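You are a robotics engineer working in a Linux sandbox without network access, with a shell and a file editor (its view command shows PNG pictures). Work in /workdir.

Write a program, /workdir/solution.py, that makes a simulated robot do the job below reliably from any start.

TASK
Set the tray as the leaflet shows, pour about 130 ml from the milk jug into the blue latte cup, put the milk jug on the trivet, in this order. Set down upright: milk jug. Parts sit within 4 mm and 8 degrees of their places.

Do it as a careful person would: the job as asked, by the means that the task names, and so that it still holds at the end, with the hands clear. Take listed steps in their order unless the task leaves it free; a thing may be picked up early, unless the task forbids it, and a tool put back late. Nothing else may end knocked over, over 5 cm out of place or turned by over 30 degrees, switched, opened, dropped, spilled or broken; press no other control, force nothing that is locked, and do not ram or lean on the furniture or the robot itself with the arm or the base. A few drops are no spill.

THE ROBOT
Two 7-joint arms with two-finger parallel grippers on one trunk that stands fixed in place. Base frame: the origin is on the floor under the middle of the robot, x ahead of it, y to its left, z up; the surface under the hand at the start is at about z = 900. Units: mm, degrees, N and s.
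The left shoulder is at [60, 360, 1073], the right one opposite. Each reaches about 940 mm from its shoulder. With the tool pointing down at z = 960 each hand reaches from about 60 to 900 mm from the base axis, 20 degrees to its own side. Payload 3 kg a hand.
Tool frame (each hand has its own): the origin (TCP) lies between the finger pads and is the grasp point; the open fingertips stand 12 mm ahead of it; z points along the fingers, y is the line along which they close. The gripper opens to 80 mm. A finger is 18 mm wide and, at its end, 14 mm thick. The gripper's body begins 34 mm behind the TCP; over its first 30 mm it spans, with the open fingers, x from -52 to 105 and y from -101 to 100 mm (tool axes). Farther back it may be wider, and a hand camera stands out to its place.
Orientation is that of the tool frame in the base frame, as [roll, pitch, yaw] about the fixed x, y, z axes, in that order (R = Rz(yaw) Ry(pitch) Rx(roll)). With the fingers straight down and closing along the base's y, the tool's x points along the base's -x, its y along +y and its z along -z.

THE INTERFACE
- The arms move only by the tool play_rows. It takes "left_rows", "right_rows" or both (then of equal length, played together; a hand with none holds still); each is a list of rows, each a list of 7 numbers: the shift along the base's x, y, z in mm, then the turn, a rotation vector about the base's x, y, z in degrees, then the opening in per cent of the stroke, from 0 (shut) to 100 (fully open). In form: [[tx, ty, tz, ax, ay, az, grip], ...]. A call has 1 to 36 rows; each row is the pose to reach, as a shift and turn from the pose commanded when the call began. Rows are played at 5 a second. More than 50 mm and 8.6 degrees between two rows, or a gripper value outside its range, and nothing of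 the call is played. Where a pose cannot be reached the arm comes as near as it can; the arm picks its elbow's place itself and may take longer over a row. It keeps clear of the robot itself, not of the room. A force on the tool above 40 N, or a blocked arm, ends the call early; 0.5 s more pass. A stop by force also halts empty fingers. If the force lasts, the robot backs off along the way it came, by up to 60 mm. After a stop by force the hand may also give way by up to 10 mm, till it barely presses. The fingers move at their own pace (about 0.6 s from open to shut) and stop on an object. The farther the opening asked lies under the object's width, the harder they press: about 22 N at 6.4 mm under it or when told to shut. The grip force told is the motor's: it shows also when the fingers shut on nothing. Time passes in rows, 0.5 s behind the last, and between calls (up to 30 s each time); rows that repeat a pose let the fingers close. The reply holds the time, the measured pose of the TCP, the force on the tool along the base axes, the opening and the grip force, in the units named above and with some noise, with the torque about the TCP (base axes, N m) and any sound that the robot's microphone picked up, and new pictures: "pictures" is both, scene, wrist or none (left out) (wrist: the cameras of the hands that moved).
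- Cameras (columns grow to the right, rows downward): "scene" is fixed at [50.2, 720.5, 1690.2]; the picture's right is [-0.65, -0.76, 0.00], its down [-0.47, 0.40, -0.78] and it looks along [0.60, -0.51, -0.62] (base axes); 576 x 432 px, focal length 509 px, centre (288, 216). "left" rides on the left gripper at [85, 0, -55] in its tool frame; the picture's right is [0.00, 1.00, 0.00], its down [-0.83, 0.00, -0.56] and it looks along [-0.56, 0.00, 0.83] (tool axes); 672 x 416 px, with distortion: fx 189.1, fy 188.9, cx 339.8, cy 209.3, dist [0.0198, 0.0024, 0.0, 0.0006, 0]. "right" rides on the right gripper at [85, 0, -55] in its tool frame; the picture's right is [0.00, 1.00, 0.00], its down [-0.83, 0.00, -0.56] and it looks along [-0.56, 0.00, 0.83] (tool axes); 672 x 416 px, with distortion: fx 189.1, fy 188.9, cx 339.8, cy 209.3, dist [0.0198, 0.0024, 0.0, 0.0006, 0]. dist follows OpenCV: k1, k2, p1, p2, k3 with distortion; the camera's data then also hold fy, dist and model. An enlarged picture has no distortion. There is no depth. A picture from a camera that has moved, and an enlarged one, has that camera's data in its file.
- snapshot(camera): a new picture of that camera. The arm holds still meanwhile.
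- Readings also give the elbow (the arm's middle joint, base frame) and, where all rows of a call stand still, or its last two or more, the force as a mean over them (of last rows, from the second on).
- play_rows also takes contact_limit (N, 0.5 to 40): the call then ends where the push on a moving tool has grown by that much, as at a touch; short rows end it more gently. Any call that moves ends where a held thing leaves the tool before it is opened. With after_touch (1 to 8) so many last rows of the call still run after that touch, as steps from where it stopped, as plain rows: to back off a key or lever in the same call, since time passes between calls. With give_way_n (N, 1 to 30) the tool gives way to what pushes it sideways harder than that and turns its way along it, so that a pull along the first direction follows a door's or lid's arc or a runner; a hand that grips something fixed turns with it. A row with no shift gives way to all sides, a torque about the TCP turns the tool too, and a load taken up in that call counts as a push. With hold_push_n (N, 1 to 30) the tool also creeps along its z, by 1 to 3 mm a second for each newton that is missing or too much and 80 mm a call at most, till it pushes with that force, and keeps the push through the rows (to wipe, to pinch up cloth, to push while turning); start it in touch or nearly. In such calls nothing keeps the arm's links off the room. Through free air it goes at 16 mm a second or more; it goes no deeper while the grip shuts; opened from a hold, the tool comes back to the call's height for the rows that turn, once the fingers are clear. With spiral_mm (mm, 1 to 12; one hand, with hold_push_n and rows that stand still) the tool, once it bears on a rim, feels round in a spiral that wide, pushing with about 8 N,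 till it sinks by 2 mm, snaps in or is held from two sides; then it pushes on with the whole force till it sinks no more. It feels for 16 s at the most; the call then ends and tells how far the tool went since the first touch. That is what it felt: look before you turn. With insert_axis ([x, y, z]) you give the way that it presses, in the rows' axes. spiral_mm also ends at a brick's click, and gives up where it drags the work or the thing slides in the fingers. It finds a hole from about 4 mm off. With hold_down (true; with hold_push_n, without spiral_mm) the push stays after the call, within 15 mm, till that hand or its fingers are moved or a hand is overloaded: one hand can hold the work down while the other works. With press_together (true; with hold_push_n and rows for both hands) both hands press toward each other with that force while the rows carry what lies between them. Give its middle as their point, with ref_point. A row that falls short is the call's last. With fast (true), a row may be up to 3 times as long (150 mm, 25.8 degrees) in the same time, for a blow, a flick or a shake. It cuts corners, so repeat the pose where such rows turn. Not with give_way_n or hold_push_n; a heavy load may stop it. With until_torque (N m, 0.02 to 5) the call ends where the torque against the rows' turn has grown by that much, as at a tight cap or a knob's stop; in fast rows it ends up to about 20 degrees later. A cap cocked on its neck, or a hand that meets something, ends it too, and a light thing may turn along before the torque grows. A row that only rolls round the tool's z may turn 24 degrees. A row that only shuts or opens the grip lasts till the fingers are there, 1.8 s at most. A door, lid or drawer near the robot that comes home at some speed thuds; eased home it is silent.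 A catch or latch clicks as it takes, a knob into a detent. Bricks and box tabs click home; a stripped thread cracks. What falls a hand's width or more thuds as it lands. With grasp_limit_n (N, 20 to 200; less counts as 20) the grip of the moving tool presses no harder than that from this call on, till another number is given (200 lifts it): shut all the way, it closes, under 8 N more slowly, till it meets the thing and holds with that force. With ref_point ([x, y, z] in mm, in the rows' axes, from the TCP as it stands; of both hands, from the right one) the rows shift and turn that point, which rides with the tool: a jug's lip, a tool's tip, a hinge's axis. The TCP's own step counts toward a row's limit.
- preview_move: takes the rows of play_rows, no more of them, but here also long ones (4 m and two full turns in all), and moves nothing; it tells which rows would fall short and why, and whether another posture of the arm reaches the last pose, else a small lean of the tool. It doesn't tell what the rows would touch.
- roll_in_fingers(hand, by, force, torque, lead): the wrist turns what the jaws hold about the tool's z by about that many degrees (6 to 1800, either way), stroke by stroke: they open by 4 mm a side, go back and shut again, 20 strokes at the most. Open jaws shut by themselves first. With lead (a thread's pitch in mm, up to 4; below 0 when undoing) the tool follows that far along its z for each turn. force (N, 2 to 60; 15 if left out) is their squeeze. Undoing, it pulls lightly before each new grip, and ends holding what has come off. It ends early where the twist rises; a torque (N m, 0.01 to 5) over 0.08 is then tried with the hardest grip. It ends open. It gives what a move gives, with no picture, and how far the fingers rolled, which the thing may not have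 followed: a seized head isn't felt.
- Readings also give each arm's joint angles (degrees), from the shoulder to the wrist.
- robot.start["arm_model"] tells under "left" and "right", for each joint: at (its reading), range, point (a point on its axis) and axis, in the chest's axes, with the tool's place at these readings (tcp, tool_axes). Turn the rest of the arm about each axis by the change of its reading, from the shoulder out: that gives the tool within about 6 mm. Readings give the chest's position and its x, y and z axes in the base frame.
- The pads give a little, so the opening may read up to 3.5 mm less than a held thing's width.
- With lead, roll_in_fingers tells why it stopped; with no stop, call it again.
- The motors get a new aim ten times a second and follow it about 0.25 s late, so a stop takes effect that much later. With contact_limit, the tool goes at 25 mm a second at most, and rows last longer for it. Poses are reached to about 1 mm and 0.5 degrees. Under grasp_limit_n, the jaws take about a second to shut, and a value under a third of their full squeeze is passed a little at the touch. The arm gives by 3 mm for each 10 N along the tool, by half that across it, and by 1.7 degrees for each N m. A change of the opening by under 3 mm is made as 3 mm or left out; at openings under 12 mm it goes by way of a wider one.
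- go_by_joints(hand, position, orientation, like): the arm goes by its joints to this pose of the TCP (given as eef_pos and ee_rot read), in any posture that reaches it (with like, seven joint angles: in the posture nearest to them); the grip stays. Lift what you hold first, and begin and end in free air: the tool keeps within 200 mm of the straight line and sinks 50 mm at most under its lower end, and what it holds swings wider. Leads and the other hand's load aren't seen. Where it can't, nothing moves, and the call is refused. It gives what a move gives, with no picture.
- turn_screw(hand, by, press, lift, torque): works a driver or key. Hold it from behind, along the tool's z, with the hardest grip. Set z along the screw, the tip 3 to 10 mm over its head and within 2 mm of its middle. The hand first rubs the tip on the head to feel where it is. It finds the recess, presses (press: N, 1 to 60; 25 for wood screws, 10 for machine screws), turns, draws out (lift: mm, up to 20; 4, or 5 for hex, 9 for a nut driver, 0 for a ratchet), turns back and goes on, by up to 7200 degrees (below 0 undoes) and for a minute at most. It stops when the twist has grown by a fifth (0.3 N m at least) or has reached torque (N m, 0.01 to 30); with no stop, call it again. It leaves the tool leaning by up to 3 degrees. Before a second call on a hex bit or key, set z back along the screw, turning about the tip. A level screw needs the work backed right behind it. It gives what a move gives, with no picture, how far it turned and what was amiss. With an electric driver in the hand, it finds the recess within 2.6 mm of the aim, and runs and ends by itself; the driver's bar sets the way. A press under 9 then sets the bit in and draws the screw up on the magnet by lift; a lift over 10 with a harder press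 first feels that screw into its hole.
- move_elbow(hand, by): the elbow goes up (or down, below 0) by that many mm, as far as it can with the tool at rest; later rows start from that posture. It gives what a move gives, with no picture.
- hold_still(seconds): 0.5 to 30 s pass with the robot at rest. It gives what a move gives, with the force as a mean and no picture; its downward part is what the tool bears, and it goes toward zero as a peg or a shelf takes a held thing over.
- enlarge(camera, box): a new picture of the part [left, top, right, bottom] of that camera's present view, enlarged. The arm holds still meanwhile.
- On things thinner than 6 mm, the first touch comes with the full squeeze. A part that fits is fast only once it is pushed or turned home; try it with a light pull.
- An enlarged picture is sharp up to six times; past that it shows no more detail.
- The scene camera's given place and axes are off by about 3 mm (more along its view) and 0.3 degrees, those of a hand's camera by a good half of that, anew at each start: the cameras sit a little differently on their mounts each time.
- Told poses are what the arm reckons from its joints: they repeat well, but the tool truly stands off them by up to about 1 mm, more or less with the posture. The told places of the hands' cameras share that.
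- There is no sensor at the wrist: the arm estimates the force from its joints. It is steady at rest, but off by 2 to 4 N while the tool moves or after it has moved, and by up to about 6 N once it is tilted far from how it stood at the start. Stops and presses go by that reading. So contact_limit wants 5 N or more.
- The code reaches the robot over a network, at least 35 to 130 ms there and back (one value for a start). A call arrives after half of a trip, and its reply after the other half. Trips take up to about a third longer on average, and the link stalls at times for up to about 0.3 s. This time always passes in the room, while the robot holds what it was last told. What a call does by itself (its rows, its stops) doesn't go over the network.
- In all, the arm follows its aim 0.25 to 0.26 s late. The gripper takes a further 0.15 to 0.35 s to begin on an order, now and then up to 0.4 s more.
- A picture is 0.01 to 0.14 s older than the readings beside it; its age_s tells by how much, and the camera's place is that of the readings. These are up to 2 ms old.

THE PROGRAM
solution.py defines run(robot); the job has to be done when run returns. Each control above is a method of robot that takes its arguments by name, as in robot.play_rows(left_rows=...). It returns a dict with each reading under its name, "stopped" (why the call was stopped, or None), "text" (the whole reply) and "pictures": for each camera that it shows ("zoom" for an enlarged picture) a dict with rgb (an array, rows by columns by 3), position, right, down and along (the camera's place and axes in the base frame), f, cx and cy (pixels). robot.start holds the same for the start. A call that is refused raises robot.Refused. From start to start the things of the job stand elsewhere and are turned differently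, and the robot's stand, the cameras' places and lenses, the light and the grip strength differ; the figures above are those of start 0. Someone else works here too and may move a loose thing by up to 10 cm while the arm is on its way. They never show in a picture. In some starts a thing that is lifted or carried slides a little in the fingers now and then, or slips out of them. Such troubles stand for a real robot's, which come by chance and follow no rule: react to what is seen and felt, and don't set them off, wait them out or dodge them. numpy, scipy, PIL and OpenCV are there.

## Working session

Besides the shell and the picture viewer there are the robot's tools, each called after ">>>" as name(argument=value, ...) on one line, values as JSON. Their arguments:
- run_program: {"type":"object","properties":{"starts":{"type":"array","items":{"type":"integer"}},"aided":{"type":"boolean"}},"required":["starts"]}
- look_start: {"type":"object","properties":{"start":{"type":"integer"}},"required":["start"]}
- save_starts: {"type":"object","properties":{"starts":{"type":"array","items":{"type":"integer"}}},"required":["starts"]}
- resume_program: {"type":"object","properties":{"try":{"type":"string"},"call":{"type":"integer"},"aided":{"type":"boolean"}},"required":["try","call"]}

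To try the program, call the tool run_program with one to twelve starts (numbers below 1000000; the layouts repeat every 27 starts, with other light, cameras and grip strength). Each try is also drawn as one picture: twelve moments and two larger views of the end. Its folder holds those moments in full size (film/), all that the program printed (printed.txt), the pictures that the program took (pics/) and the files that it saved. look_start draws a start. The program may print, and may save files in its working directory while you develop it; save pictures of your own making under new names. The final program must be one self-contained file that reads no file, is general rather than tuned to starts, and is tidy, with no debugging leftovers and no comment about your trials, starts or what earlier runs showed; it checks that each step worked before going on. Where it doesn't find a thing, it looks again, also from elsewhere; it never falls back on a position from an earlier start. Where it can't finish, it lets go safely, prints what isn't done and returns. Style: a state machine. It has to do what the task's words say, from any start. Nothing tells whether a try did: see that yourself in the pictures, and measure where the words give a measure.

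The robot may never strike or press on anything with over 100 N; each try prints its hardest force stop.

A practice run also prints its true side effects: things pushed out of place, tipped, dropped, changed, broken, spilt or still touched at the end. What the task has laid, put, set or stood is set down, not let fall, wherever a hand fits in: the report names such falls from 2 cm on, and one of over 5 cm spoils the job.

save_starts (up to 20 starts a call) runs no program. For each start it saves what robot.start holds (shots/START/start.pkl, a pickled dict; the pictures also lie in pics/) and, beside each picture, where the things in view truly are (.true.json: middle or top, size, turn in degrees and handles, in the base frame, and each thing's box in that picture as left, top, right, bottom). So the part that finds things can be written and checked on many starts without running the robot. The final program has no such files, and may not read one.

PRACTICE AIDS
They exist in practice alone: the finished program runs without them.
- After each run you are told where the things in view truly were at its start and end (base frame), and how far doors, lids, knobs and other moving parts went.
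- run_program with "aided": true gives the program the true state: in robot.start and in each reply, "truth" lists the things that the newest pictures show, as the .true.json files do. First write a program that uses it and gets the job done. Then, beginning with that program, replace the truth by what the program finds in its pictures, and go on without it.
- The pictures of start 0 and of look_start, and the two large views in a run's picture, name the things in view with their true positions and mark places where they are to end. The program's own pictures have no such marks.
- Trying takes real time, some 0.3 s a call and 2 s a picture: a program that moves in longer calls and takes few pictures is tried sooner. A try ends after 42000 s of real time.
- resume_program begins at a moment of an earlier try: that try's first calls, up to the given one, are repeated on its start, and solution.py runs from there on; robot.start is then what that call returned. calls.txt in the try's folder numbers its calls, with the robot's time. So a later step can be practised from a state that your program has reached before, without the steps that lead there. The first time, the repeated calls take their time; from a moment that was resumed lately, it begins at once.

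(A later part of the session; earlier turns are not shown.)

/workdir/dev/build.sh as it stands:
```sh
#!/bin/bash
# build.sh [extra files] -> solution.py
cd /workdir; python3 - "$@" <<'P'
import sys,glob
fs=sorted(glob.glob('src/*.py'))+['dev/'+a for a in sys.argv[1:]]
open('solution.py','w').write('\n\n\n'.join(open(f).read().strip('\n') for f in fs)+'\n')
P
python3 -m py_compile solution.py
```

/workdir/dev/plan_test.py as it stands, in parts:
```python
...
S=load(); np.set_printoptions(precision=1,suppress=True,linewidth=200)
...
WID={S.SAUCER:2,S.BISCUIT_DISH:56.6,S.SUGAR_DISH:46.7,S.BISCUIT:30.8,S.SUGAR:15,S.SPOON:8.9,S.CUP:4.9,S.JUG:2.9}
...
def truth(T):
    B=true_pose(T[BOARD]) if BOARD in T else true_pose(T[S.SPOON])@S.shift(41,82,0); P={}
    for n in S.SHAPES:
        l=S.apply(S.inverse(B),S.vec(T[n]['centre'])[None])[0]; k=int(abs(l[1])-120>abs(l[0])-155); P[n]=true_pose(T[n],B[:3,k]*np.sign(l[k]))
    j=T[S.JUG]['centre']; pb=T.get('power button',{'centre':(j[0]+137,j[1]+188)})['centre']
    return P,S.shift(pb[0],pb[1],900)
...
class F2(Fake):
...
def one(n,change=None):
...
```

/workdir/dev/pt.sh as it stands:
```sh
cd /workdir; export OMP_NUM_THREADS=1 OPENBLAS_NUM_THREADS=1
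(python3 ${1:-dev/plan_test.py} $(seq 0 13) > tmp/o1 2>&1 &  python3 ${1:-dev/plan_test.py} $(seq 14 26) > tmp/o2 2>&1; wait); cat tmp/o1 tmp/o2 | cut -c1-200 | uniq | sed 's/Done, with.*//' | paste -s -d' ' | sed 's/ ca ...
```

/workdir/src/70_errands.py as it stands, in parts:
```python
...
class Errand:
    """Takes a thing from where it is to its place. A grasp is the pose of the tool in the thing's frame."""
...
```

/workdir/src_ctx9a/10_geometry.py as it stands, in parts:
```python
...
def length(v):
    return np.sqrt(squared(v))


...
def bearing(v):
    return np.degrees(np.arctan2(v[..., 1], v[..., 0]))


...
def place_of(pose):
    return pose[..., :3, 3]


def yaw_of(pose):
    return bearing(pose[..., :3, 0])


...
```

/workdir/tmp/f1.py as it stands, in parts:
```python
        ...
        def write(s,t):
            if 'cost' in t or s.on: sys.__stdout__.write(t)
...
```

```bash
cd /workdir; cat src/70_errands.py
```

```text
# ---------------------------------------------------------------- moving things

GENTLE_GRIP, FIRM_GRIP = 20, 200


class Errand:
    """Takes a thing from where it is to its place. A grasp is the pose of the tool in the thing's frame."""

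    stops = (45, 15)                # how far short of the grasp the hand stops to look
    rise = 25                       # how high the thing is lifted, and hovers over its place
    sink = 0.5                      # how far below its place it is lowered, if it touches nothing
    pace = 0.8
    is_bulky = False                # whether it takes both cameras to tell how the thing lies in the hand
    leeway = (3.0, 3.5, 5.0, 5.0)   # as Room.offset, for the thing to count as in its place

    def __init__(self, name, scout, grasps, dislike, opening, widths):
        self.name, self.scout, self.room = name, scout, scout.room
        self.grasps, self.dislike, self.opening, self.widths = grasps, dislike, opening, widths
        self.base, _, period = PLACES.get(name, (None, None, 360))
        self.ground = TRAY if self.base in PLACES else self.base
        self.spins = np.arange(0.0, 360, period or 20)
        self.arm = self.grasp = self.spin = self.origin = self.lifted = None
        self.engaged = self.shut = self.helped = False
        self.slack = 0.0    # how far the hand may reach into the things' margins

    # The poses of the tool. Those at the pick and at the landing also take stacks of grasps.

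    def resting_pose(self):
        """The thing's pose, stood upright where its slant is no more than the pictures' noise."""
        pose, middle = self.room.pose(self.name), LOOKS[self.name].middle
        return upright(pose @ frame(middle)) @ frame(-middle) if tilt_of(pose) < 8 else pose

    def targets(self, spins):
        return self.room.goal(self.name) @ rz(spins)

    def pick(self, pose, grasp):
        return pose @ grasp

    def lift(self, pose, grasp):
        return [shift(z=self.rise) @ pose @ grasp]

    def landing(self, target, grasp):
        """As low as the fingers can go without meeting what the thing goes on."""
        lowest = apply(target @ grasp, hand_skin(self.widths[1]))[..., 2].min(-1)
        return shift(z=np.maximum(self.room.top(self.base) + 1 - lowest, 0)) @ target @ grasp

    def hover(self, target, grasp):
        return shift(z=self.rise) @ self.landing(target, grasp)

    def grip(self):
        """The grasp as it has turned out."""
        return inverse(self.arm.in_hand)

    # Planning

    def load(self):
        return [self.name, *self.room.riders(self.name)]

    def awkwardness(self, tools, opening):
        """Grows as the hand comes close to things and as its camera sinks; infinite where it doesn't fit."""
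        skin = apply(tools, hand_skin(opening))
        gap, lowest = clearance(self.room.solids(self.load())[1:], skin), skin[..., 2].min(-1)
        cost = (0.6 / (1 + np.abs(gap)) + 0.4 * np.maximum(BOARD_TOP + 1.5 - lowest, 0)
                + 1.5 * np.maximum(-tools[:, 2, 0], 0))
        return np.where((gap > -self.slack) & (lowest > COUNTER_TOP + 1), cost, np.inf)

    def options(self, arm, dislike):
        """The arm's best grasps, each with its cost and the target that suits it best."""
        rate, targets = arm.kinematics.rate, self.targets(self.spins)
        picks = self.pick(self.resting_pose(), self.grasps)
        costs = dislike + self.awkwardness(picks, self.opening)
        costs = costs + 0.5 * self.awkwardness(picks @ shift(z=-self.stops[0]), self.opening)
        free = cheapest(costs, 400)
        if len(free) == 0:
            return []
        strain, joints = rate(arm.joints, picks[free])
        costs = costs[free] + strain
        best = cheapest(costs, 900 // len(targets))
        if len(best) == 0:
            return []
        which, target = [g.astype(int) for g in grid(best, range(len(targets)))]
        grasps = self.grasps[free[which]]
        landings = self.landing(targets[target], grasps)
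        costs = costs[which] + self.awkwardness(landings, self.widths[1] + 8)
        costs = (costs + rate(joints[which], landings, inverse(grasps))[0]).reshape(len(best), -1)
        return [(costs[i].min(), arm, self.grasps[free[best[i]]], targets[np.argmin(costs[i])])
                for i in cheapest(costs.min(1), 30)]

    def is_feasible(self, arm, grasp, target):
        """Whether there are free ways to the thing and on to its place."""
        pose = self.resting_pose()
        pick, lift = self.pick(pose, grasp), self.lift(pose, grasp)
        stance = Stance(arm.kinematics, arm.joints, arm.pose, self.opening)
        way = stance.route(pick @ shift(z=-self.stops[0]), self.room.solids())
        if way is None:
            return False
        joints, strain = stance.along([*way, pick, *lift])
        loaded = Stance(arm.kinematics, joints[-1], lift[-1], self.widths[1], self.name, inverse(grasp))
        way = loaded.route(self.hover(target, grasp), self.room.solids(self.load())) if np.isfinite(strain) else None
        return way is not None and np.isfinite(loaded.along([*way, self.landing(target, grasp)])[1])

    def arms(self):
        return self.room.arms

    def plan(self, setbacks):
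        """Chooses the arm and the grasp; after setbacks, not the same again. Returns whether there is one."""
        dislike = self.dislike + 0.15 * setbacks * np.random.default_rng(setbacks).random(len(self.grasps))
        options = [option for arm in self.arms() for option in self.options(arm, dislike)]
        for _, arm, grasp, target in sorted(options, key=lambda option: option[0]):
            if self.is_feasible(arm, grasp, target):
                self.arm, self.grasp = arm, grasp
                return True
        return False

    # Doing

    def make_room(self):
        self.helped = False
        self.room.park(self.room.other(self.arm))

    def call_helper(self):
        """Brings up the other hand, so that its camera looks on."""
        if not self.helped:
            self.helped = True
            self.scout.station(place_of(self.room.goal(self.name)), 150, vec(VIEWPOINTS[0][0]))

    def look_at(self, name):
        return self.scout.track(name, self.room.arms if self.helped else [self.arm])

    def watch(self, name, expected):
        """Returns whether a thing shows; raises if it has moved, unless it was missed there before and yet found."""
        seen = self.look_at(name)
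        if seen is False and not self.scout.letdowns_at(name, expected):
            raise Lost(name)
        if not near(self.room.pose(name), expected, 14, 25):
            raise Moved(name)
        return bool(seen)

    def free_pick(self):
        """The pick by the newest look at the thing, provided that the hand still fits in there."""
        pick = self.pick(self.resting_pose(), self.grasp)
        if clearance(self.room.solids(self.load())[1:], apply(pick, hand_skin(self.opening))) < -2:
            raise Trouble(f"the {self.name} leaves no room for that grasp")
        return pick

    def approach(self):
        """Brings the open hand up to the thing, looking at it on the way."""
        arm, planned = self.arm, self.resting_pose()
        arm.asked_opening = self.opening
        way = arm.stance.route(self.pick(planned, self.grasp) @ shift(z=-self.stops[0]), self.room.obstacles(arm))
        if way is None:
            raise Trouble(f"there is no way to the {self.name}")
        far = np.flatnonzero(length(place_of(way) - place_of(way[-1])) > 90)
        if len(far):
            arm.follow(way[:far[-1] + 1])
            self.watch(self.name, planned)
            way = way[far[-1] + 1:]
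        arm.follow(way, 0.7)
        seen = self.watch(self.name, planned)
        for stop in self.stops[1:]:
            pick, self.engaged = self.free_pick(), True
            arm.settle_at(pick @ shift(z=-stop))
            seen |= self.watch(self.name, planned)
        if not seen:
            raise Lost(self.name)

    def squeeze(self):
        self.arm.set_opening(0, 5, grasp_limit_n=FIRM_GRIP)

    def close(self):
        arm, pick = self.arm, self.free_pick()
        self.engaged = True
        arm.settle_at(pick @ shift(z=-self.stops[-1]))
        arm.follow(pick, 0.4, touch=8)
        if not near(arm.pose, pick, 3, 4):
            raise Trouble(f"the fingers met something beside the {self.name}")
        self.shut = True
        self.squeeze()
        if not self.feels_held():
            raise Lost(self.name)
        arm.held, arm.in_hand = self.name, inverse(arm.pose) @ pick @ inverse(self.grasp)

    def take(self):
        self.origin = self.resting_pose()
        self.close()
        self.arm.follow(self.lift(self.origin, self.grasp), self.pace / 3)
        self.lifted, self.engaged = self.arm.pose, False
        self.make_sure()

    def feels_held(self):
        return self.widths[0] <= self.arm.opening <= self.widths[1]

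    def holds(self):
        """Whether the thing is in the fingers; notes how it lies there. A thin one has to be seen."""
        if not self.feels_held():
            return False
        seen = self.look_at(self.name)
        planned, actual = [vec(length(p[:2]), p[2]) for p in (place_of(self.grasp), place_of(self.grip()))]
        return self.widths[0] > 0 or bool(seen and length(actual - planned) < 14)

    def make_sure(self):
        if not self.holds():
            raise Trouble(f"the {self.name} is not in the fingers")

    def carry(self):
        """Brings the thing over its place."""
        arm, grip, targets = self.arm, self.grip(), self.targets(self.spins)
        landings = self.landing(targets, grip)
        costs = np.minimum(self.awkwardness(landings, self.widths[1] + 8), 10)
        for i in cheapest(costs + arm.kinematics.rate(arm.joints, landings, arm.in_hand)[0], 5):
            if self.room.move(arm, [self.hover(targets[i], grip)], self.pace):
                self.spin = self.spins[i]
                return
        raise Trouble(f"there is no way to the place of the {self.name}")

    def aim(self):
        """Looks at the load and at its place, and lines them up."""
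        expected = {name: self.room.pose(name) for name in (self.ground, self.base)}
        if self.is_bulky:
            self.call_helper()
        for _ in range(3):
            if not any([self.watch(name, pose) for name, pose in expected.items()]) and not self.helped:
                self.call_helper()
                continue
            self.make_sure()
            hover = self.hover(self.targets(self.spin), self.grip())
            if near(self.arm.pose, hover, 7, 7):
                return
            self.arm.settle_at(hover, self.pace / 2)

    def lower(self):
        """Lowers the thing into its place. Returns whether it got all the way down."""
        landing = self.landing(self.targets(self.spin), self.grip())
        self.arm.settle_at(shift(z=10) @ landing, self.pace / 2)
        self.arm.follow(shift(z=-self.sink) @ landing, 0.25, touch=6)
        return place_of(self.arm.pose)[2] < place_of(landing)[2] + 3

    def set_down(self):
        for tries_left in (2, 1, 0):
            self.aim()
            self.engaged = True
            if self.lower() or not tries_left:
                break
            self.arm.follow(shift(z=self.rise) @ self.arm.pose, self.pace / 2)
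            self.engaged = False
            self.call_helper()
        self.release(self.targets(self.spin))

    def open_fingers(self):
        self.arm.set_opening(max(self.arm.opening + 10, min(self.opening, 20)), 3)

    def release(self, pose):
        """Opens the hand and draws it back, leaving the thing at that pose."""
        if self.arm.held:
            self.arm.held, self.arm.in_hand, self.room.poses[self.name] = None, EMPTY, pose
        if self.shut:
            self.shut = False
            self.open_fingers()
        if self.engaged:
            self.engaged = False
            self.arm.follow(self.arm.pose @ shift(z=-self.stops[0]), 0.4)

    def withdraw(self):
        """Takes the load back over the place that it came from."""
        if self.lifted is not None:
            self.make_room()
            self.room.move(self.arm, [self.hover(self.origin, self.grip()), self.lifted], self.pace)

    def put_back(self):
        """Sets the load down where it came from, or failing that where it is."""
        self.withdraw()
        height = apply(self.arm.pose, self.arm.stance.skin)[:, 2].min() - COUNTER_TOP
        self.engaged = True
        self.arm.follow(shift(z=-height - 2) @ self.arm.pose, 0.25, touch=6)
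        self.release(self.room.pose(self.name))

    def is_in_place(self, lenience=1.0):
        return bool((self.room.offset(self.name) <= lenience * vec(self.leeway)).all())

    def check(self):
        """Looks whether the thing sits in its place; if in doubt, once more from above."""
        if all(self.look_at(name) for name in (self.ground, self.name)) and self.is_in_place():
            return True
        self.scout.review([self.ground, self.name])
        return self.is_in_place()


def across(heights, spins, leans, back=FINGERTIP, x=0.0):
    """Grasps from above that span a thing, and how much each is to be avoided."""
    z, spin, lean = grid(heights, spins, leans)
    return shift(x, 0, z) @ hand_axes(spin, lean) @ shift(z=-back), np.abs(lean) / 100 + np.abs(z - heights[0]) / 12


class BrittleErrand(Errand):
    """Jaws that are told to shut overshoot their limit, so they are sent only a little under the thing's width."""

    def squeeze(self):
        for opening in (self.widths[0], self.widths[0] - 3):
            self.arm.set_opening(opening, 4, grasp_limit_n=GENTLE_GRIP)
            if self.arm.reading("grip_force") > 4:
                break

    def feels_held(self):
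        return super().feels_held() and self.arm.reading("grip_force") > 2


class BiscuitErrand(BrittleErrand):
    """The biscuit settles in its dish by itself, and its dome tells little of its tilt."""

    leeway = (5.0, 6.0, 0.0, 25.0)


class SugarErrand(BrittleErrand):
    def grip(self):
        """The pads turn the lump square to themselves."""
        grasp = inverse(self.arm.in_hand)
        return rz(-wrapped(bearing(grasp[:3, 1]), 90)) @ grasp


class SaucerErrand(Errand):
    """The saucer is too wide to span, so it is pinched by its sloping rim.

    The hand can't lie as flat as that slope near the counter. It wedges the rim between its fingers, tips the saucer
    up on the far edge of its foot, and sets it down the same way.
    """

    stops = (45, 20)
    pace, is_bulky = 0.6, True
    leeway = (3.0, 3.5, 0.0, 3.0)
    SLOPE = 73

    def __init__(self, scout):
        spin, roll = grid(ALL_ROUND, (90, -90))
        super().__init__(SAUCER, scout, rz(spin) @ shift(-70, 0, 19.5) @ hand_axes(0, self.SLOPE, roll), 0, 20, (0, 12))

    def tipped(self, pose, grasp, tip, hand_tilt, forward=0.0):
        """The tool's pose with the saucer tipped by that angle, and the rim wedged as far as the hand's tilt needs."""
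        spin = rz(bearing(-place_of(grasp)))
        grasp = inverse(spin) @ grasp
        wedge = max(0, self.SLOPE - hand_tilt - tip)
        gape = 13 * np.sin(np.radians(wedge)) + 3 * np.cos(np.radians(wedge)) - 3
        upward = np.sign(grasp[..., 2:3, 1]) * grasp[..., :3, 1]
        wedged = about(at(grasp, z=13) + 1.5 * upward, ry(wedge)) @ frame(-gape / 2 * upward) @ grasp
        return pose @ spin @ shift(x=forward) @ about((30, 0, 0), ry(tip)) @ wedged

    def pick(self, pose, grasp):
        return self.tipped(pose, grasp, 0, 26)

    def lift(self, pose, grasp):
        path = [self.tipped(pose, grasp, *step) for step in ((7, 33), (14, 40), (22, 46))]
        return path + [shift(z=self.rise) @ path[-1]]

    def landing(self, target, grasp):
        return shift(z=0.5) @ self.tipped(target, grasp, 3.5, 30.5, 2.5)

    def hover(self, target, grasp):
        return shift(z=self.rise + 10) @ self.tipped(target, grasp, 22, 51)

    def grip(self):
        """The grasp without the saucer's sag, which goes as soon as it touches down."""
        grasp = inverse(self.arm.in_hand)
        axis = unit(np.cross(grasp[:3, 2], UP))
        return about(at(grasp, z=10), turn(axis * (self.SLOPE - tilt_of(grasp @ EMPTY)))) @ grasp

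    def lower(self):
        """The foot's far edge goes into the recess first and slides on to its wall."""
        target, grip = self.targets(self.spin), self.grip()
        self.arm.settle_at(shift(z=10) @ self.tipped(target, grip, 20, 48, -3), 0.3)
        path = [shift(z=0.5) @ self.tipped(target, grip, *step) for step in ((17, 46, -3), (11, 40, 1.5))]
        self.arm.follow(path + [self.landing(target, grip)], 0.15)
        return True

    def open_fingers(self):
        for opening in (14, 19, 24):
            self.arm.set_opening(opening)

    def plan(self, setbacks):
        return not self.room.riders(SAUCER) and super().plan(setbacks)


class CupErrand(Errand):
    """The cup would sag on its handle, so it is pinched by its rim."""

    stops = (32,)
    rise, sink, pace, is_bulky = 20, 3.0, 0.5, True

    def __init__(self, scout):
        spin, lean, roll = grid(range(35, 330, 10), (0, 12, -12, 24, -24, 36, -36), (0, 180))
        grasps = rz(spin) @ shift(47.2, 0, 58) @ ry(10) @ hand_axes(90, lean, roll) @ shift(z=-PAD_MIDDLE)
        super().__init__(CUP, scout, grasps, np.abs(lean) / 100, 26, (1, 10))


class JugErrand(Errand):
    """The right hand pinches the jug's flat handle from the side, so that it can pour by rolling."""

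    stops = (45, 28)
    rise, sink, pace = 20, 3.0, 0.45
    leeway = (9.0, 5.0, 0.0, 6.0)
    HANDLE_BEARING = 182.0

    def __init__(self, scout):
        grasps = shift(75, 0, 87) @ hand_axes(-90, vec([88]), 180) @ shift(z=-9)
        super().__init__(JUG, scout, grasps, 0, 16, (1.5, 8))

    @classmethod
    def is_ready(cls, room, to_pour=True):
        return abs(wrapped(yaw_of(room.pose(JUG)) - cls.HANDLE_BEARING)) < (15 if to_pour else 40)

    def arms(self):
        return self.room.arms[1:]

    def look_at(self, name):
        """The jug hides the trivet from its own hand. The helper's errors are the same for both, and cancel."""
        return self.scout.track(name, [self.room.other(self.arm) if self.helped else self.arm])

    def approach(self):
        """A high elbow leaves the wrist the most room to roll."""
        super().approach()
        self.arm.raise_elbow()
        self.watch(JUG, self.room.pose(JUG))

    def open_fingers(self):
        """The inner finger sinks, so that it doesn't drag the handle along by its top."""
        super().open_fingers()
        self.arm.follow(shift(z=-10) @ self.arm.pose, 0.25)


class Shifting(Errand):
    """Makes a thing ready for a later step, without lifting it."""

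    stops = (35,)

    def lift(self, pose, grasp):
        return glide(pose, self.targets(self.spins)[0], 12) @ grasp

    def landing(self, target, grasp):
        return target @ grasp

    def hover(self, target, grasp):
        return target @ grasp

    def set_down(self):
        self.release(self.room.pose(self.name))


class JugTurning(Shifting):
    """Turns the jug where it stands, by the top of its handle, till the right hand can take it."""

    def __init__(self, scout):
        lean, roll = grid((-20, 0, 20, 40), (0, 180))
        grasps = shift(64, 0, 101) @ hand_axes(180, lean, roll) @ shift(z=-PAD_MIDDLE)
        super().__init__(JUG, scout, grasps, np.abs(lean) / 200, 40, (13, 22))
        self.spins = vec([JugErrand.HANDLE_BEARING])

    def targets(self, spins):
        return frame(place_of(self.room.pose(JUG))) @ rz(spins)

    def take(self):
        self.close()

    def carry(self):
        self.arm.follow(self.lift(self.room.pose(JUG), self.grip()), 0.5)

    def check(self):
        return self.watch(JUG, self.room.pose(JUG)) and JugErrand.is_ready(self.room)


class TrivetSliding(Shifting):
    """On crumbs the trivet rocks and wanders. The fingertips draw it off them, far enough to shed those that it
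    drags along, and part of the way back."""

    OUT, BACK, PRESS = 76.0, 32.0, 3.5

    def __init__(self, scout, crumbs):
        x, lean, spin, roll = grid((0, -34), (0, 15, 30, 42, 54), range(0, 360, 30), (0, 180))
        grasps = shift(x, 0, 8 + 9 * np.sin(np.radians(lean))) @ hand_axes(spin, lean, roll) @ shift(z=-FINGERTIP)
        is_low = apply(grasps, HAND_BODY)[..., 2].min(1) < 20
        super().__init__(TRIVET, scout, grasps, np.where(is_low, np.inf, lean / 100 - x / 200), 24, (24, 24))
        self.crumbs, self.way = crumbs, None

    def plan(self, setbacks):
        """Tries the ways that lead from the crumbs, first those with room for the trivet and not out of reach."""
        turns = np.arange(-48, 49, 12)
        ways = place_of(rz(self.crumbs + 180 + turns) @ shift(x=1))
        ends = place_of(self.room.poses[TRIVET]) + self.OUT * ways + 8 * UP
        lack = np.maximum(60 - clearance(self.room.solids([TRIVET])[1:], ends[:, None]), 0)
        for self.way in ways[np.argsort(np.abs(turns) + 2 * lack + 30 * np.maximum(ways[:, 0], 0))[:6]]:
            if super().plan(setbacks):
                return True
        return False

    def resting_pose(self):
        pose = upright(self.room.poses[TRIVET])
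        return shift(z=COUNTER_TOP - pose[2, 3]) @ pose

    def targets(self, spins):
        return frame(self.OUT * self.way) @ self.resting_pose() @ rz(spins)

    def take(self):
        pick, self.engaged = self.free_pick(), True
        self.arm.settle_at(shift(z=10) @ pick)
        self.arm.follow(shift(z=-self.PRESS) @ pick, 0.15)

    def carry(self):
        shifts = frame(np.outer((self.OUT, self.OUT - self.BACK), self.way))
        self.arm.follow(shifts @ self.arm.pose, 0.15)
        self.room.poses[TRIVET] = shifts[-1] @ self.resting_pose()

    def check(self):
        expected = self.room.pose(TRIVET)
        self.scout.review([TRIVET])
        return near(self.room.pose(TRIVET), expected, 12, 180)


def errand_for(name, scout):
    if name == SAUCER:
        return SaucerErrand(scout)
    if name == CUP:
        return CupErrand(scout)
    if name == JUG:
        return JugErrand(scout)
    leans = (0, 12, -12, 24, -24, 36, -36)
    grasps, opening, widths = {
        BISCUIT_DISH: (across((22, 25), ALL_ROUND, leans, PAD_MIDDLE), 72, (52, 60)),
        SUGAR_DISH: (across((19, 22), ALL_ROUND, leans, PAD_MIDDLE), 62, (42, 50)),
        BISCUIT: (across((3, 4.5, 6), range(0, 360, 5), (*leans, 48, -48)), 48, (29.4, 36)),
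        SUGAR: (across((9, 12), range(0, 360, 90), leans), 30, (12.5, 18)),
        SPOON: (across((2, 4), (0, 180), leans[:3], x=3), 26, (5, 12)),
    }[name]
    return {BISCUIT: BiscuitErrand, SUGAR: SugarErrand}.get(name, Errand)(name, scout, *grasps, opening, widths)
```

```bash
cd /workdir; cat src/80_pour.py; cat dev/y0.py; cat dev/sm.sh; cat dev/fake.py; cat dev/plan_test.py
```

```text
# ---------------------------------------------------------------- pouring

MILK = 130.0
SPOUT = vec(-57.5, 0, 108)
WATCH_FROM = [(-20, 200, 330), (-90, 220, 300), (30, 150, 380)]


def cup_radius(height):
    return 35.1 + 0.176 * height


def cup_volume(height):
    """Millilitres up to that height, from an arbitrary mark."""
    return np.pi * cup_radius(height) ** 3 / (3 * 0.176) / 1000


def drink_level(view, cup, blinds, highest):
    """The height in the cup at which the drink meets the dark wall, and how clearly that shows."""
    heights, ring = np.arange(12, highest, 0.25), oval(1.0)[:-1:2]

    def rings(outward):
        flat = (cup_radius(heights) + outward)[:, None, None] * ring
        return np.concatenate([flat, np.broadcast_to(heights[:, None, None], flat.shape[:2] + (1,))], -1)

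    points, eye = rings(0), apply(inverse(cup), view.eye[None])[0]
    at_rim = points + (eye - points) * (65 - points[..., 2:]) / (eye[2] - points[..., 2:])
    seen = (length(at_rim[..., :2]) < 44) & view.shows(apply(cup, points), blinds)
    inner, outer = [view.sample(view.project(apply(cup, rings(outward))), 0.7) for outward in (-0.6, 0.6)]
    step = (inner[..., 0] - outer[..., 0]) / (inner[..., 0] + outer[..., 0] + 0.15)
    clearness = (step * seen).sum(1) / np.maximum(seen.sum(1), 16)
    peak = np.argmax(clearness)
    weights = np.maximum(clearness - 0.7 * clearness[peak], 0) * (np.abs(heights - heights[peak]) < 2.5) + 1e-12
    return np.average(heights, weights=weights), clearness[peak]


def pouring(cup, heading, tilt):
    """Poses of the jug, tilted toward the heading with its spout low over the cup.

    It swings round to that heading while it is still dry, which spares the wrist at both ends of the tilt.
    """
    heading = heading + np.interp(tilt, (0, 40), (18, 0))
    forward = np.interp(tilt, (0, 20, 40, 55), (-56, -31, -17, -15))
    height = np.interp(tilt, (0, 20, 40, 55, 75), (140, 127, 105, 90, 86))
    return frame(place_of(cup)) @ rz(heading) @ shift(forward, 0, height) @ rz(180) @ ry(-tilt) @ frame(-SPOUT)


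class Pourer:
    """Pours with the right hand while the left hand's camera watches the drink rise."""

    FLOW = 9.0          # ml a second
    PER_DEGREE = 9.5    # ml that the jug gives for each degree
    LAG = 0.45          # seconds that the milk runs on after a picture, if the jug goes back at once
    DRY_TILT, FULL_TILT = 34.0, 77.0

    def __init__(self, scout):
        self.scout, self.room = scout, scout.room
        self.watcher, self.arm = scout.arms
        self.espresso = self.level = None
        self.milk, self.tilt, self.heading, self.posts = 0.0, self.DRY_TILT, 0.0, 0

    @property
    def is_done(self):
        return self.milk > 0.92 * MILK

    def post_watcher(self):
        cup = place_of(self.room.pose(CUP))
        eye, self.posts = cup + WATCH_FROM[self.posts % len(WATCH_FROM)], self.posts + 1
        if not self.scout.post(self.watcher, eye, square(cup + 50 * UP, 60)):
            raise Trouble("there is no place to watch the cup from")

    def measure(self, find_cup=False):
        """Reads how much milk is in the cup. Returns the time of the reading."""
        views = self.scout.close_ups(CUP, self.room.pose(CUP), [self.watcher])
        if not views or find_cup and not self.scout.track(CUP, [self.watcher], views):
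            raise Lost(CUP)
        highest = 62 if find_cup else min(self.level + 9, 62)
        level, clearness = drink_level(views[0], self.room.pose(CUP), self.scout.blinds(CUP), highest)
        if clearness < (0.08 if find_cup else 0.04):
            raise Trouble("the drink's level doesn't show")
        self.level, self.espresso = level, self.espresso or level
        self.milk = max(cup_volume(level) - cup_volume(self.espresso), 0)
        return self.arm.link.readings["time_s"]

    def tools(self, tilts, heading=None):
        heading = self.heading if heading is None else heading
        return pouring(self.room.pose(CUP), heading, vec(tilts)) @ inverse(self.arm.in_hand)

    def cost(self, heading):
        """What it takes to pour toward that heading. The last degrees of the tilt may be out of reach, at a price."""
        arm, solids, tilts = self.arm, self.room.solids([JUG, CUP]), np.arange(0, 73, 4)
        path = self.tools(tilts, heading)
        cost, joints = arm.kinematics.rate(arm.joints, path[:1], arm.in_hand)
        stance = Stance(arm.kinematics, joints[0], path[0], arm.opening, JUG, arm.in_hand)
        if clearance(solids, apply(path, stance.skin)).min() < 0:
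            return np.inf
        history = stance.along(path)[0]
        strain = np.minimum(arm.kinematics.strain(history), np.where(tilts > 60, 4, np.inf))
        return cost[0] + strain.max() + strain.mean() + stance.crowding(path, history, solids)

    def come_up(self):
        """Brings the jug beside the cup and tilts it as far as it stays dry."""
        self.measure(find_cup=True)
        headings = np.arange(-40.0, 30, 5)
        for self.heading in headings[cheapest(vec([self.cost(heading) for heading in headings]), 3)]:
            if self.room.move(self.arm, self.tools([0]), 0.45):
                return
        raise Trouble("there is no way to pour")

    def pour(self):
        """Tilts on so that the milk runs evenly, and back just before there is enough. Ripples are smoothed out."""
        arm = self.arm
        self.tilt = max(self.DRY_TILT, self.tilt - 10)
        try:
            arm.follow(self.tools(np.linspace(0, self.tilt, 12)), 0.4)
            then = self.measure(find_cup=True)
            milk, flow, hold = self.milk, 0.0, 0.0
            while self.tilt < self.FULL_TILT:
                step = np.clip(1.3 * flow / self.PER_DEGREE + 0.2 * (self.FLOW - flow), 0, 2)
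                self.tilt += step
                if arm.play(self.tools([self.tilt - step / 2, self.tilt])):
                    raise Stopped("the pouring arm was stopped")
                now = self.measure()
                cycle, then = now - then, now
                surprise = self.milk - milk - flow * cycle
                milk, flow = milk + flow * cycle + 0.6 * surprise, max(flow + 0.2 * surprise / cycle, 0)
                hold = (MILK - milk) / max(flow, 2) - self.LAG
                if hold < cycle:
                    break
            onward = np.arange(np.clip(round(5 * hold), 0, 8) + 1) * 0.2 * flow / self.PER_DEGREE
            arm.play(self.tools(self.tilt + np.concatenate([onward[1:], onward[-1] - (6, 13, 19, 23)])))
        finally:
            tilt = tilt_of(self.room.pose(JUG))
            arm.follow(self.tools(np.linspace(tilt, 0, 12)), 0.45)
        self.measure(find_cup=True)
# dev overlay: logs pictures, truth and errors to files; the logic stays unaided
import pickle,time,traceback
np.set_printoptions(precision=1,suppress=True,linewidth=200)
SIZE_Z={TRAY:16,TRIVET:8,SAUCER:21,BISCUIT_DISH:22,SUGAR_DISH:19,BISCUIT:19,SUGAR:16,SPOON:8,CUP:65,JUG:110}
OFFX={CUP:17.5,JUG:11.3}
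SHORT={TRAY:'tray',TRIVET:'trivet',SAUCER:'saucer',BISCUIT_DISH:'green',SUGAR_DISH:'blue',BISCUIT:'biscuit',SUGAR:'lump',SPOON:'spoon',CUP:'cup',JUG:'jug',MACHINE:'machine'}
class D: log=[]; T={}; n=0; tag=''; lines=[]; link=None; job=None; scores=[]; states=[]; trace=[]
def say(*a): D.lines.append(f"{D.n:3d} {D.link.readings['time_s']:6.1f} "+' '.join(str(x) for x in a))
_call=Link.call
def _note(r):
    tr=r.get('truth')
    for t in (tr['things'] if isinstance(tr,dict) else tr or []):
        old=D.T.get(t['name']); D.T[t['name']]=t
        if old and t['name'] in SHORT and D.job and not D.job.room.holder(t['name']) and not (D.job.errand and D.job.errand.name==t['name'] and D.job.errand.lifted is not None) and length(vec(old['centre'])-t['centre'])>2.5: say('  TRUTH MOVED',SHORT[t['name']],old['centre'],t['centre'],'yaw',old['yaw'],t['yaw'],'tilt',t['tilt'])
def call(s,name,**a):
    D.link=s; r=_call(s,name,**a); D.n+=1; _note(r)
    D.trace.append(dict(n=D.n,name=name,args={k:(v[-1],len(v)) if k.endswith('_rows') else v for k,v in a.items()},state={k:v for k,v in s.readings.items() if k not in('pictures','truth','text','arm_model')},T={k:(t['centre'],t['yaw'],t['tilt']) for k,t in D.T.items() if k in SHORT},text=r.get('text','')[-300:] if r.get('stopped') or name=='move_elbow' else ''))
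    if r.get('stopped'): say('  stopped:',r['stopped'])
    if name=='enlarge':
        p=r['pictures']['zoom']; arm=[x for x in D.job.room.arms if x.side==a['camera']][0]
        D.log.append(dict(pic={**p,'rgb':None,'png':cv2.imencode('.png',p['rgb'])[1]},hand=a['camera'],tag=D.tag,truth=r.get('truth'),call=D.n,offset=arm.camera.offset,white=arm.camera.white,
            beliefs={n:D.job.room.pose(n) for n in D.job.room.poses},held=[x.held for x in D.job.room.arms],state={k:v for k,v in s.readings.items() if k not in('pictures','truth','text','arm_model')}))
    return r
Link.call=call
def err(name,P):
    t=D.T.get(name)
    if not t: return f'at {place_of(P)} tilt {tilt_of(P):.0f}'
    tt=t['tilt'] if name!=SUGAR else abs(wrapped(t['tilt'],90))
    return f"err {at(P,OFFX.get(name,0),0,SIZE_Z[name]/2)-vec(t['centre'])} tilt {tilt_of(P):.1f}/{tt:.0f}"+(f" yaw {wrapped(yaw_of(P)-t['yaw'],90 if name==SUGAR else 360):.1f}" if len(LOOKS[name].spins)>1 else '')
_bf=best_fit
def best_fit(*a,**k):
    r=_bf(*a,**k); D.scores+=[r[1],r[2]]; return r
_track=Scout.track
def track(s,name,arms,views=None):
    D.tag='track '+SHORT[name]; D.scores=[]; b=s.room.pose(name); r=_track(s,name,arms,views); P=s.room.pose(name); h=s.room.holder(name)
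    say(f'  #{len(D.log)-1} track',SHORT[name],''.join(a.side[0] for a in arms),r,'/'.join('%.2f'%x for x in D.scores),'moved %.1f'%length(place_of(P)-place_of(b)),err(name,P),f'held o={h.opening}' if h else ''); return r
Scout.track=track
_spot=Scout.spot; _cu=Scout.close_ups; _credit=Scout.credit; _search=search; _identify=identify
def spot(s,name,views,middle,half):
    global search,identify
    D.tag='spot '+SHORT[name]; t0=time.process_time(); txt=[]
    def good(P): t=D.T.get(name); return '' if not t else '*' if length(at(P,OFFX.get(name,0),0,SIZE_Z[name]/2)-vec(t['centre']))<6 else '!'
    def search(*a):
        global identify
        F=_search(*a); txt.extend('%.2f%s'%(m*s.credit(name,p),good(p)) for p,m in sorted(F,key=lambda f:-f[1]*s.credit(name,f[0]))[:4]); txt.append('|')
        def identify(*a): p,m=_identify(*a); txt.append('%.2f%s'%(m,good(p))); return p,m
        return F
    try: r=_spot(s,name,views,middle,half)
    finally: search,identify=_search,_identify
    say(f'  #{len(D.log)-1} spot',SHORT[name],r,*txt,err(name,s.room.poses[name]) if r else '','cpu %.1f'%(time.process_time()-t0)); D.tag='tile'; return r
Scout.spot=spot
_sm=Scout.spot_machine
def sm(s,g):
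    r=_sm(s,g); t=D.T.get('power button'); say('  machine',r,place_of(s.room.machine) if r else '',t and t['centre']); return r
Scout.spot_machine=sm
_cr=Scout.crumbs
def cr(s):
    r=_cr(s); say('  crumbs',r); return r
Scout.crumbs=cr
_dl=drink_level
def drink_level(*a):
    r=_dl(*a); p=D.job.pourer; say(f'  #{len(D.log)-1} level %.2f clear %.3f milk %.1f tilt %.1f'%(*r,cup_volume(r[0])-cup_volume(p.espresso or r[0]),tilt_of(D.job.room.pose(JUG))),'true tilt',D.T.get(JUG,{}).get('tilt'),'o',p.arm.opening); return r
_ip=Errand.is_in_place
def ip(s,l=1.0):
    r=_ip(s,l); txt=''
    if D.T:
        def tp(n): t=D.T[n]; return frame(t['centre'])@rz(t['yaw'])@shift(-OFFX.get(n,0),0,-SIZE_Z[n]/2)
        b,pl,per=PLACES[s.name]; G=frame(place_of(tp(b)))@rz(D.T[TRAY]['yaw'])@pl; E=inverse(G)@tp(s.name)
        txt=f"TRUE {place_of(E)} yaw {wrapped(yaw_of(E),per) if per else 0:.1f} tilt {D.T[s.name]['tilt']}"
    say('  placed',SHORT[s.name],r,s.room.offset(s.name),txt); return r
Errand.is_in_place=ip
def wrap(n):
    f=getattr(Service,n)
    def g(s,*a):
        e=s.errand; arm=e and e.arm; D.tag=n
        if n=='take_setback': say('SETBACK',a[0],'' if isinstance(a[0],Trouble) else 'BUG '+''.join(traceback.format_exception(a[0])))
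        elif n not in('plan','choose_step'): say(n,SHORT.get(s.step,s.step),*((arm.side,'o',arm.opening,'q',arm.joints.round().astype(int)) if arm else ()))
        if n=='approach': D.states.append((D.n,dict(poses=dict(s.room.poses),machine=s.room.machine,done=set(s.done),cams=[(a.camera.mount,a.camera.offset,a.camera.white) for a in s.room.arms])))
        return f(s,*a)
    setattr(Service,n,g)
for n in 'look_for_crumbs survey plan approach take pour carry set_down check inspect take_setback recover search finish'.split(): wrap(n)
def run(robot):
    _note(robot.start); D.job=job=Service(robot); D.link=job.room.arms[0].link; D.link.readings.setdefault('time_s',0)
    try: job.run()
    except Exception: say(traceback.format_exc()); raise
    finally:
        say('end cpu %.0f'%time.process_time()); open('dev.txt','w').write('\n'.join(D.lines)+'\n'); pickle.dump(D.log,open('log.pkl','wb')); pickle.dump(D.trace,open('trace.pkl','wb'))
#!/bin/bash
# sm.sh RUN : short summary of each try
for d in /workdir/runs/$1_start*; do echo "== $(basename $d) $(tail -1 $d/dev.txt) | $(tail -1 $d/printed.txt)"
grep -E "SETBACK|BUG|TRUTH MOVED|crumbs -?[0-9]|Traceback" $d/dev.txt | cut -c1-150
grep placed $d/dev.txt | awk '{a[$4]=$0} END{for(k in a) print a[k]}' | sed -E 's/.*placed ([a-z]+) ([A-Za-z]+) .*TRUE (.*) yaw (.*) tilt (.*)/\1\3y\4 t\5/; s/ +/ /g; s/\[ /[/' | sort | tr '\n' ';'; echo
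grep " level " $d/dev.txt | tail -1 | cut -c1-100; done
# kinematic stand-in for the robot, to test planning offline
import pickle,json,glob,sys,time,importlib.util,numpy as np
def load():
    sp=importlib.util.spec_from_file_location('sol','/workdir/solution.py'); m=importlib.util.module_from_spec(sp); sp.loader.exec_module(m); return m
class Fake:
    class Refused(Exception): pass
    def __init__(s,S,n):
        s.S=S; s.start=pickle.load(open(f'/workdir/shots/{n}/start.pkl','rb')); s.T={}
        for f in glob.glob(f'/workdir/shots/{n}/pics/*.true.json'):
            for t in json.load(open(f))['things']: s.T[t['name']]=t
        s.start['truth']=list(s.T.values()); s.r={k:v for k,v in s.start.items() if k not in('truth','pictures')}; s.r['stopped']=None
        s.K={h:S.Kinematics(s.start,h) for h in('left','right')}; s.worst=0
    def set(s,h,q):
        P=s.K[h].forward(q[None])[0][0]; s.r[h+'_joint angles']=list(q); s.r[h+'_eef_pos']=list(P[:3,3].round(1)); s.r[h+'_ee_rot']=list(s.S.Rotation.from_matrix(P[:3,:3]).as_euler('xyz',degrees=True))
    def play_rows(s,**k):
        S=s.S
        for h in('left','right'):
            if h+'_rows' not in k: continue
            rows=np.array(k[h+'_rows']); q=np.array(s.r[h+'_joint angles']); P=s.K[h].forward(q[None])[0][0]
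            d=np.diff(np.vstack([np.zeros(6),rows[:,:6]]),axis=0); assert len(rows)<=36 and S.length(d[:,:3]).max()<=50,(len(rows),S.length(d[:,:3]).max())
            path=S.frame(P[:3,3]+rows[:,:3],(S.turn(rows[:,3:6])@P)[:,:3,:3]); assert S.length(S.turn_between(np.concatenate([[P],path[:-1]]),path)).max()<=8.6
            H,st=s.K[h].track(q,path[None]); s.set(h,H[0,-1]); s.r[h+'_opening']=rows[-1,6]*.8; s.r['time_s']+=len(rows)*.2+.5; s.worst=max(s.worst,st[0])
        return dict(s.r)
    def snapshot(s,camera): return dict(s.r,pictures={camera:None})
    def enlarge(s,camera,box): return dict(s.r,pictures={'zoom':None})
    def hold_still(s,seconds): return dict(s.r)
# whole state machine on a kinematic fake, vision replaced by truth
import sys,time; sys.path.insert(0,'/workdir/dev')
from fake import *
S=load(); np.set_printoptions(precision=1,suppress=True,linewidth=200)
SIZE_Z={S.TRAY:16,'crockery board':19,S.TRIVET:8,S.SAUCER:21,S.BISCUIT_DISH:22,S.SUGAR_DISH:19,S.BISCUIT:19,S.SUGAR:16,S.SPOON:8,S.CUP:65,S.JUG:110}
OFFX={S.CUP:17.5,S.JUG:9}; BOARD='crockery board'
WID={S.SAUCER:2,S.BISCUIT_DISH:56.6,S.SUGAR_DISH:46.7,S.BISCUIT:30.8,S.SUGAR:15,S.SPOON:8.9,S.CUP:4.9,S.JUG:2.9}
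def true_pose(t,d=None):
    n=t['name']; T=S.frame(t['centre']); tilt=t['tilt'] if n!=S.SUGAR else abs(S.wrapped(t['tilt'],90))
    if tilt>1 and d is not None: T=T@S.turn(np.cross(S.UP,d)*tilt)
    return T@S.rz(t['yaw'])@S.shift(-OFFX.get(n,0),0,-SIZE_Z[n]/2)
def truth(T):
    B=true_pose(T[BOARD]) if BOARD in T else true_pose(T[S.SPOON])@S.shift(41,82,0); P={}
    for n in S.SHAPES:
        l=S.apply(S.inverse(B),S.vec(T[n]['centre'])[None])[0]; k=int(abs(l[1])-120>abs(l[0])-155); P[n]=true_pose(T[n],B[:3,k]*np.sign(l[k]))
    j=T[S.JUG]['centre']; pb=T.get('power button',{'centre':(j[0]+137,j[1]+188)})['centre']
    return P,S.shift(pb[0],pb[1],900)
WHY=[]; _kc=S.crowding
def crowding(solids,points,radius=0.0):
    c=_kc(solids,points,radius)
    if np.isinf(c) and V>1:
        for s in solids:
            if np.isinf(_kc([s],points,radius)):
                g=s.gap(points).min(1)-radius; WHY.append(f"r{radius} solid {S.place_of(s.pose).round()} {s.half.round()} ends {g[0]:.0f} {g[-1]:.0f} min {g.min():.0f}@{g.argmin()}"); break
    return c
S.crowding=crowding
class F2(Fake):
    def play_rows(s,**k):
        r=super().play_rows(**k); s.calls+=1
        for h in('left','right'):
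            if h+'_rows' in k and k[h+'_rows'][-1][6]==0:
                e=s.job.errand; s.r[h+'_opening']=17.9 if isinstance(e,S.JugTurning) else WID[e.name]
        return dict(s.r)
    def go_by_joints(s,hand,position,orientation,like):
        P=S.frame(position,S.Rotation.from_euler('xyz',orientation,degrees=True).as_matrix()); s.relaxed+=1
        H,_=s.K[hand].track(S.vec(like),np.array([[P]*4])); s.set(hand,H[0,-1]); return dict(s.r)
    def move_elbow(s,hand,by):
        K=s.K[hand]; q=np.array(s.r[hand+'_joint angles']); P=K.forward(q[None])[0][0]
        for _ in range(200):
            pose,pts,ax=K.forward(q[None]); J=np.concatenate([np.cross(ax,S.place_of(pose)[:,None]-pts)/300,ax],2)[0]
            n=np.linalg.svd(J.T)[2][-1]; d=K.forward((q+n*.5)[None])[1][0,3,2]-pts[0,3,2]
            if abs(d)<0.1: break
            q=K.track(q+n*np.sign(d),P[None,None])[0][0,0]
        s.set(hand,q); return dict(s.r)
def one(n,change=None):
    r=F2(S,n); r.calls=r.relaxed=0; P,M=truth(r.T); out=[]
    if change: change(P)
    S.Camera.view=lambda s,*p:None; S.Camera.calibrate=lambda s,a,c:None
    def spot(s,name,*a):
        if name not in s.room.poses: s.room.note(name,P[name])
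        return True
    S.Scout.spot=spot; S.Scout.track=lambda s,*a:True
    def sm(s,g): s.room.machine=M; return True
    S.Scout.spot_machine=sm
    def crumbs(s):
        v=S.place_of(M)+(-34,-447,0)-S.place_of(s.room.poses[S.TRIVET]); return S.bearing(v) if S.length(v)<95 else None
    S.Scout.crumbs=crumbs
    def measure(s,find_cup=False):
        s.milk=max(s.milk,8.5*(s.tilt-55)+(10 if find_cup and s.milk else 0)); return r.r['time_s']
    S.Pourer.measure=measure
    job=r.job=S.Service(r); ap=job.approach
    def approach():
        e=job.errand; t=S.tilt_of(e.pick(e.resting_pose(),e.grasp)@S.EMPTY); out.append(f"{e.arm.side[0]}{t:.0f}"); return ap()
    job.approach=approach
    post=S.Scout.post
    def p2(s,arm,eye,pts):
        ok=post(s,arm,eye,pts); d=S.length(S.place_of(arm.pose@arm.camera.mount)-eye)
        if not ok or d>(100 if V else 170): out.append(f"[{arm.side[0]} post {ok} {d:.0f}]")
        return ok
    S.Scout.post=p2
    t0=time.time(); print(n,end=' ')
    try: job.run()
    finally: S.Scout.post=post
    print('   ',*out,'hd',job.pourer.heading,'strain %.1f'%r.worst,'calls',r.calls,'relax',r.relaxed,'t %.0f'%r.r['time_s'],'cpu %.0f'%(time.time()-t0),flush=True)
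    return job
V=0
if __name__=='__main__':
    for n in sys.argv[1:]: one(int(n))
```

```bash
cd /workdir; export OMP_NUM_THREADS=1 OPENBLAS_NUM_THREADS=1; python3 - <<'P'
s=open('dev/plan_test.py').read()
s=s.replace("if h+'_rows' in k and k[h+'_rows'][-1][6]==0:\n                e=s.job.errand; s.r[h+'_opening']=17.9 if isinstance(e,S.JugTurning) else WID[e.name]",
"if h+'_rows' in k and s.job.errand and s.job.errand.shut and s.job.errand.arm.side==h:\n                e=s.job.errand; s.r[h+'_opening']=17.9 if isinstance(e,S.JugTurning) else WID[e.name]; s.r[h+'_grip_force']=10")
open('dev/plan_test.py','w').write(s)
P
time bash dev/pt.sh
```

```text
0 r26 r0 r2 r0 r0 r0 r26 r30 r0 r88 hd -20.0 strain 0.4
1 r26 r0 r0 l0 l0 l0 l26 l0 r88 hd -10.0 strain 0.3
2 r26 r0 r1 l0 l0 r0 r37 r0 r88 hd 0.0 strain inf
3 r26 r10 r3 r30 l0 l0 r26 r0 r0 r88 hd -5.0 strain 0.1
4 r26 r0 r0 r0 l0 l0 r26 r42 r0 r88 hd -10.0 strain 0.7
5 trivet: there is no way to take the trivet trivet: there is no way to take the trivet l26 r12 r12 r31 l0 l0 l26 l0 r88 hd -15.0 strain 0.4
6 r26 l0 r0 r28 r0 r0 r37 r42 r0 r88 hd -15.0 strain 0.9
7 r26 r0 r6 r0 r0 r0 r26 r0 r0 r88 hd -20.0 strain 0.3
8 r26 r0 r0 r0 r15 r0 l26 l0 r88 hd -15.0 strain 0.2
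9 r26 r0 r0 r0 r0 r0 r26 r42 r0 r88 hd -15.0 strain 0.3
10 r26 r4 r0 r36 r0 l0 l26 r42 l0 r88 hd -15.0 strain 0.2
11 r26 r0 r1 r9 r0 l0 r37 r0 r0 r88 hd -10.0 strain 0.2
12 r26 r0 r0 r0 l0 l0 l16 r42 l0 r88 hd -15.0 strain 0.3
13 r17 r9 r0 r0 l0 r0 l26 l42 r0 r88 hd -10.0 strain 0.3
14 l26 [r post True 251] r12 r12 r5 l0 l0 l26 r42 l0 r88 hd -10.0 strain 0.7
15 r26 r22 r12 r0 r0 r0 r26 r15 r0 r88 hd -15.0 strain 0.2
16 trivet: there is no way to take the trivet trivet: there is no way to take the trivet l26 [r post True 255] r8 l12 l0 l12 r0 l26 l0 r88 hd -15.0 strain 1.0
17 r26 r0 l6 r0 r0 l0 l26 l0 r88 hd -15.0 strain 0.5
18 r26 r0 r0 l0 r0 l0 l37 [r post True 230] r42 r0 r88 hd -10.0 strain 0.3
19 r26 r0 r0 l0 r16 l0 r37 r0 r0 r88 hd -10.0 strain 0.2
20 r26 r0 r5 r0 r0 l0 l26 r42 l0 r88 hd -15.0 strain 0.6
21 l26 r0 r2 r44 r0 r0 l26 r30 r0 r88 hd -10.0 strain 0.6
22 r26 l0 r0 r0 l0 l0 r37 r0 r0 r88 hd -10.0 strain 0.3
23 r26 r0 r0 r0 r0 l0 l26 r42 l0 r88 hd -15.0 strain 0.8
24 r26 r0 r0 r0 l0 l0 r26 r0 r88 hd -10.0 strain 0.6
25 r26 r19 r0 r0 r0 l0 l26 r42 r0 r88 hd -10.0 strain 0.4
26 r26 r0 r0 l40 l0 l0 l37 r30 l0 r88 hd -15.0 strain 0.7

real	4m54.592s
user	9m12.369s
sys	0m14.025s
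```

```bash
cd /workdir; export OMP_NUM_THREADS=1 OPENBLAS_NUM_THREADS=1; grep -n "crumbs" runs/027_start32/dev.txt; cat > tmp/q1.py <<'P'
import sys; sys.path.insert(0,'/workdir/dev')
from plan_test import *
for n in range(27):
    r=F2(S,n); P,M=truth(r.T); v=S.place_of(M)+(-34,-447,0)-S.place_of(P[S.TRIVET]); print(n,'%.0f'%S.length(v[:2]),S.place_of(P[S.TRIVET]).round(),r.T[S.TRIVET]['tilt'],end=' | ')
P
python3 tmp/q1.py; bash dev/build.sh y0.py
```

```text
116:232  376.4 look_for_crumbs trivet
118:238  393.2   crumbs None
0 93 [ 898. -185.  900.] 0 | 1 98 [808.  24. 900.] 0 | 2 96 [719. -27. 900.] 0 | 3 53 [747. -74. 900.] 0 | 4 86 [856. -96. 900.] 0 | 5 90 [908.   8. 900.] 0 | 6 92 [ 893. -134.  900.] 0 | 7 78 [ 847. -198.  900.] 0 | 8 101 [882. -23. 900.] 0 | 9 49 [ 836. -227.  900.] 0 | 10 59 [ 855. -115.  900.] 0 | 11 84 [ 794. -143.  900.] 0 | 12 64 [846. -63. 900.] 0 | 13 54 [845. -76. 900.] 0 | 14 79 [888.   3. 900.] 0 | 15 89 [ 856. -192.  900.] 0 | 16 63 [911. -15. 900.] 0 | 17 101 [888. -24. 900.] 0 | 18 65 [857. -71. 900.] 0 | 19 69 [ 759. -155.  900.] 0 | 20 58 [ 897. -123.  900.] 0 | 21 55 [833. -70. 900.] 0 | 22 49 [ 765. -124.  900.] 0 | 23 77 [889. -49. 900.] 0 | 24 102 [ 752. -122.  900.] 0 | 25 62 [851. -70. 900.] 0 | 26 78 [881. -46. 900.] 0 | 
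```

```bash
cd /workdir; export OMP_NUM_THREADS=1 OPENBLAS_NUM_THREADS=1; bash dev/build.sh; cat > tmp/q2.py <<'P'
import sys; sys.path.insert(0,'/workdir/dev')
import plan_test as T
from plan_test import *
n=int(sys.argv[1])
r=F2(S,n); P,M=truth(r.T)
print('machine',S.place_of(M),'jug',S.place_of(P[S.JUG]),S.yaw_of(P[S.JUG]),'trivet',S.place_of(P[S.TRIVET]), 'tray',S.place_of(P[S.TRAY]))
opt=S.Errand.options; feas=S.Errand.is_feasible; cnt=[0]
def options(s,arm,d):
    o=opt(s,arm,d)
    if isinstance(s,S.TrivetSliding) and cnt[0]<14: cnt[0]+=1; print('opts',arm.side,len(o),'way',S.bearing(s.way),'crumbs',s.crumbs)
    return o
S.Errand.options=options
one(n)
P
python3 tmp/q2.py 16 | uniq | head -30;  bash dev/build.sh y0.py
```

```text
machine [951. 369. 900.] jug [817.5 189.3 900. ] -113.0 trivet [911. -15. 900.] tray [655. 260. 900.]
16 opts left 0 way 95.44033203100551 crumbs -84.55966796899449
opts right 0 way 95.44033203100551 crumbs -84.55966796899449
opts left 0 way 107.44033203100551 crumbs -84.55966796899449
opts right 0 way 107.44033203100551 crumbs -84.55966796899449
opts left 0 way 83.44033203100551 crumbs -84.55966796899449
opts right 0 way 83.44033203100551 crumbs -84.55966796899449
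opts left 0 way 119.44033203100551 crumbs -84.55966796899449
opts right 0 way 119.44033203100551 crumbs -84.55966796899449
opts left 0 way 71.44033203100551 crumbs -84.55966796899449
opts right 0 way 71.44033203100551 crumbs -84.55966796899449
opts left 0 way 131.4403320310055 crumbs -84.55966796899449
opts right 0 way 131.4403320310055 crumbs -84.55966796899449
opts left 0 way 95.44033203100551 crumbs -84.55966796899449
opts right 0 way 95.44033203100551 crumbs -84.55966796899449
trivet: there is no way to take the trivet
Done, with 129 ml of milk.
    l26 [r post True 255] r8 l12 l0 l12 r0 l26 l0 r88 hd -15.0 strain 1.0 calls 209 relax 25 t 459 cpu 50
```

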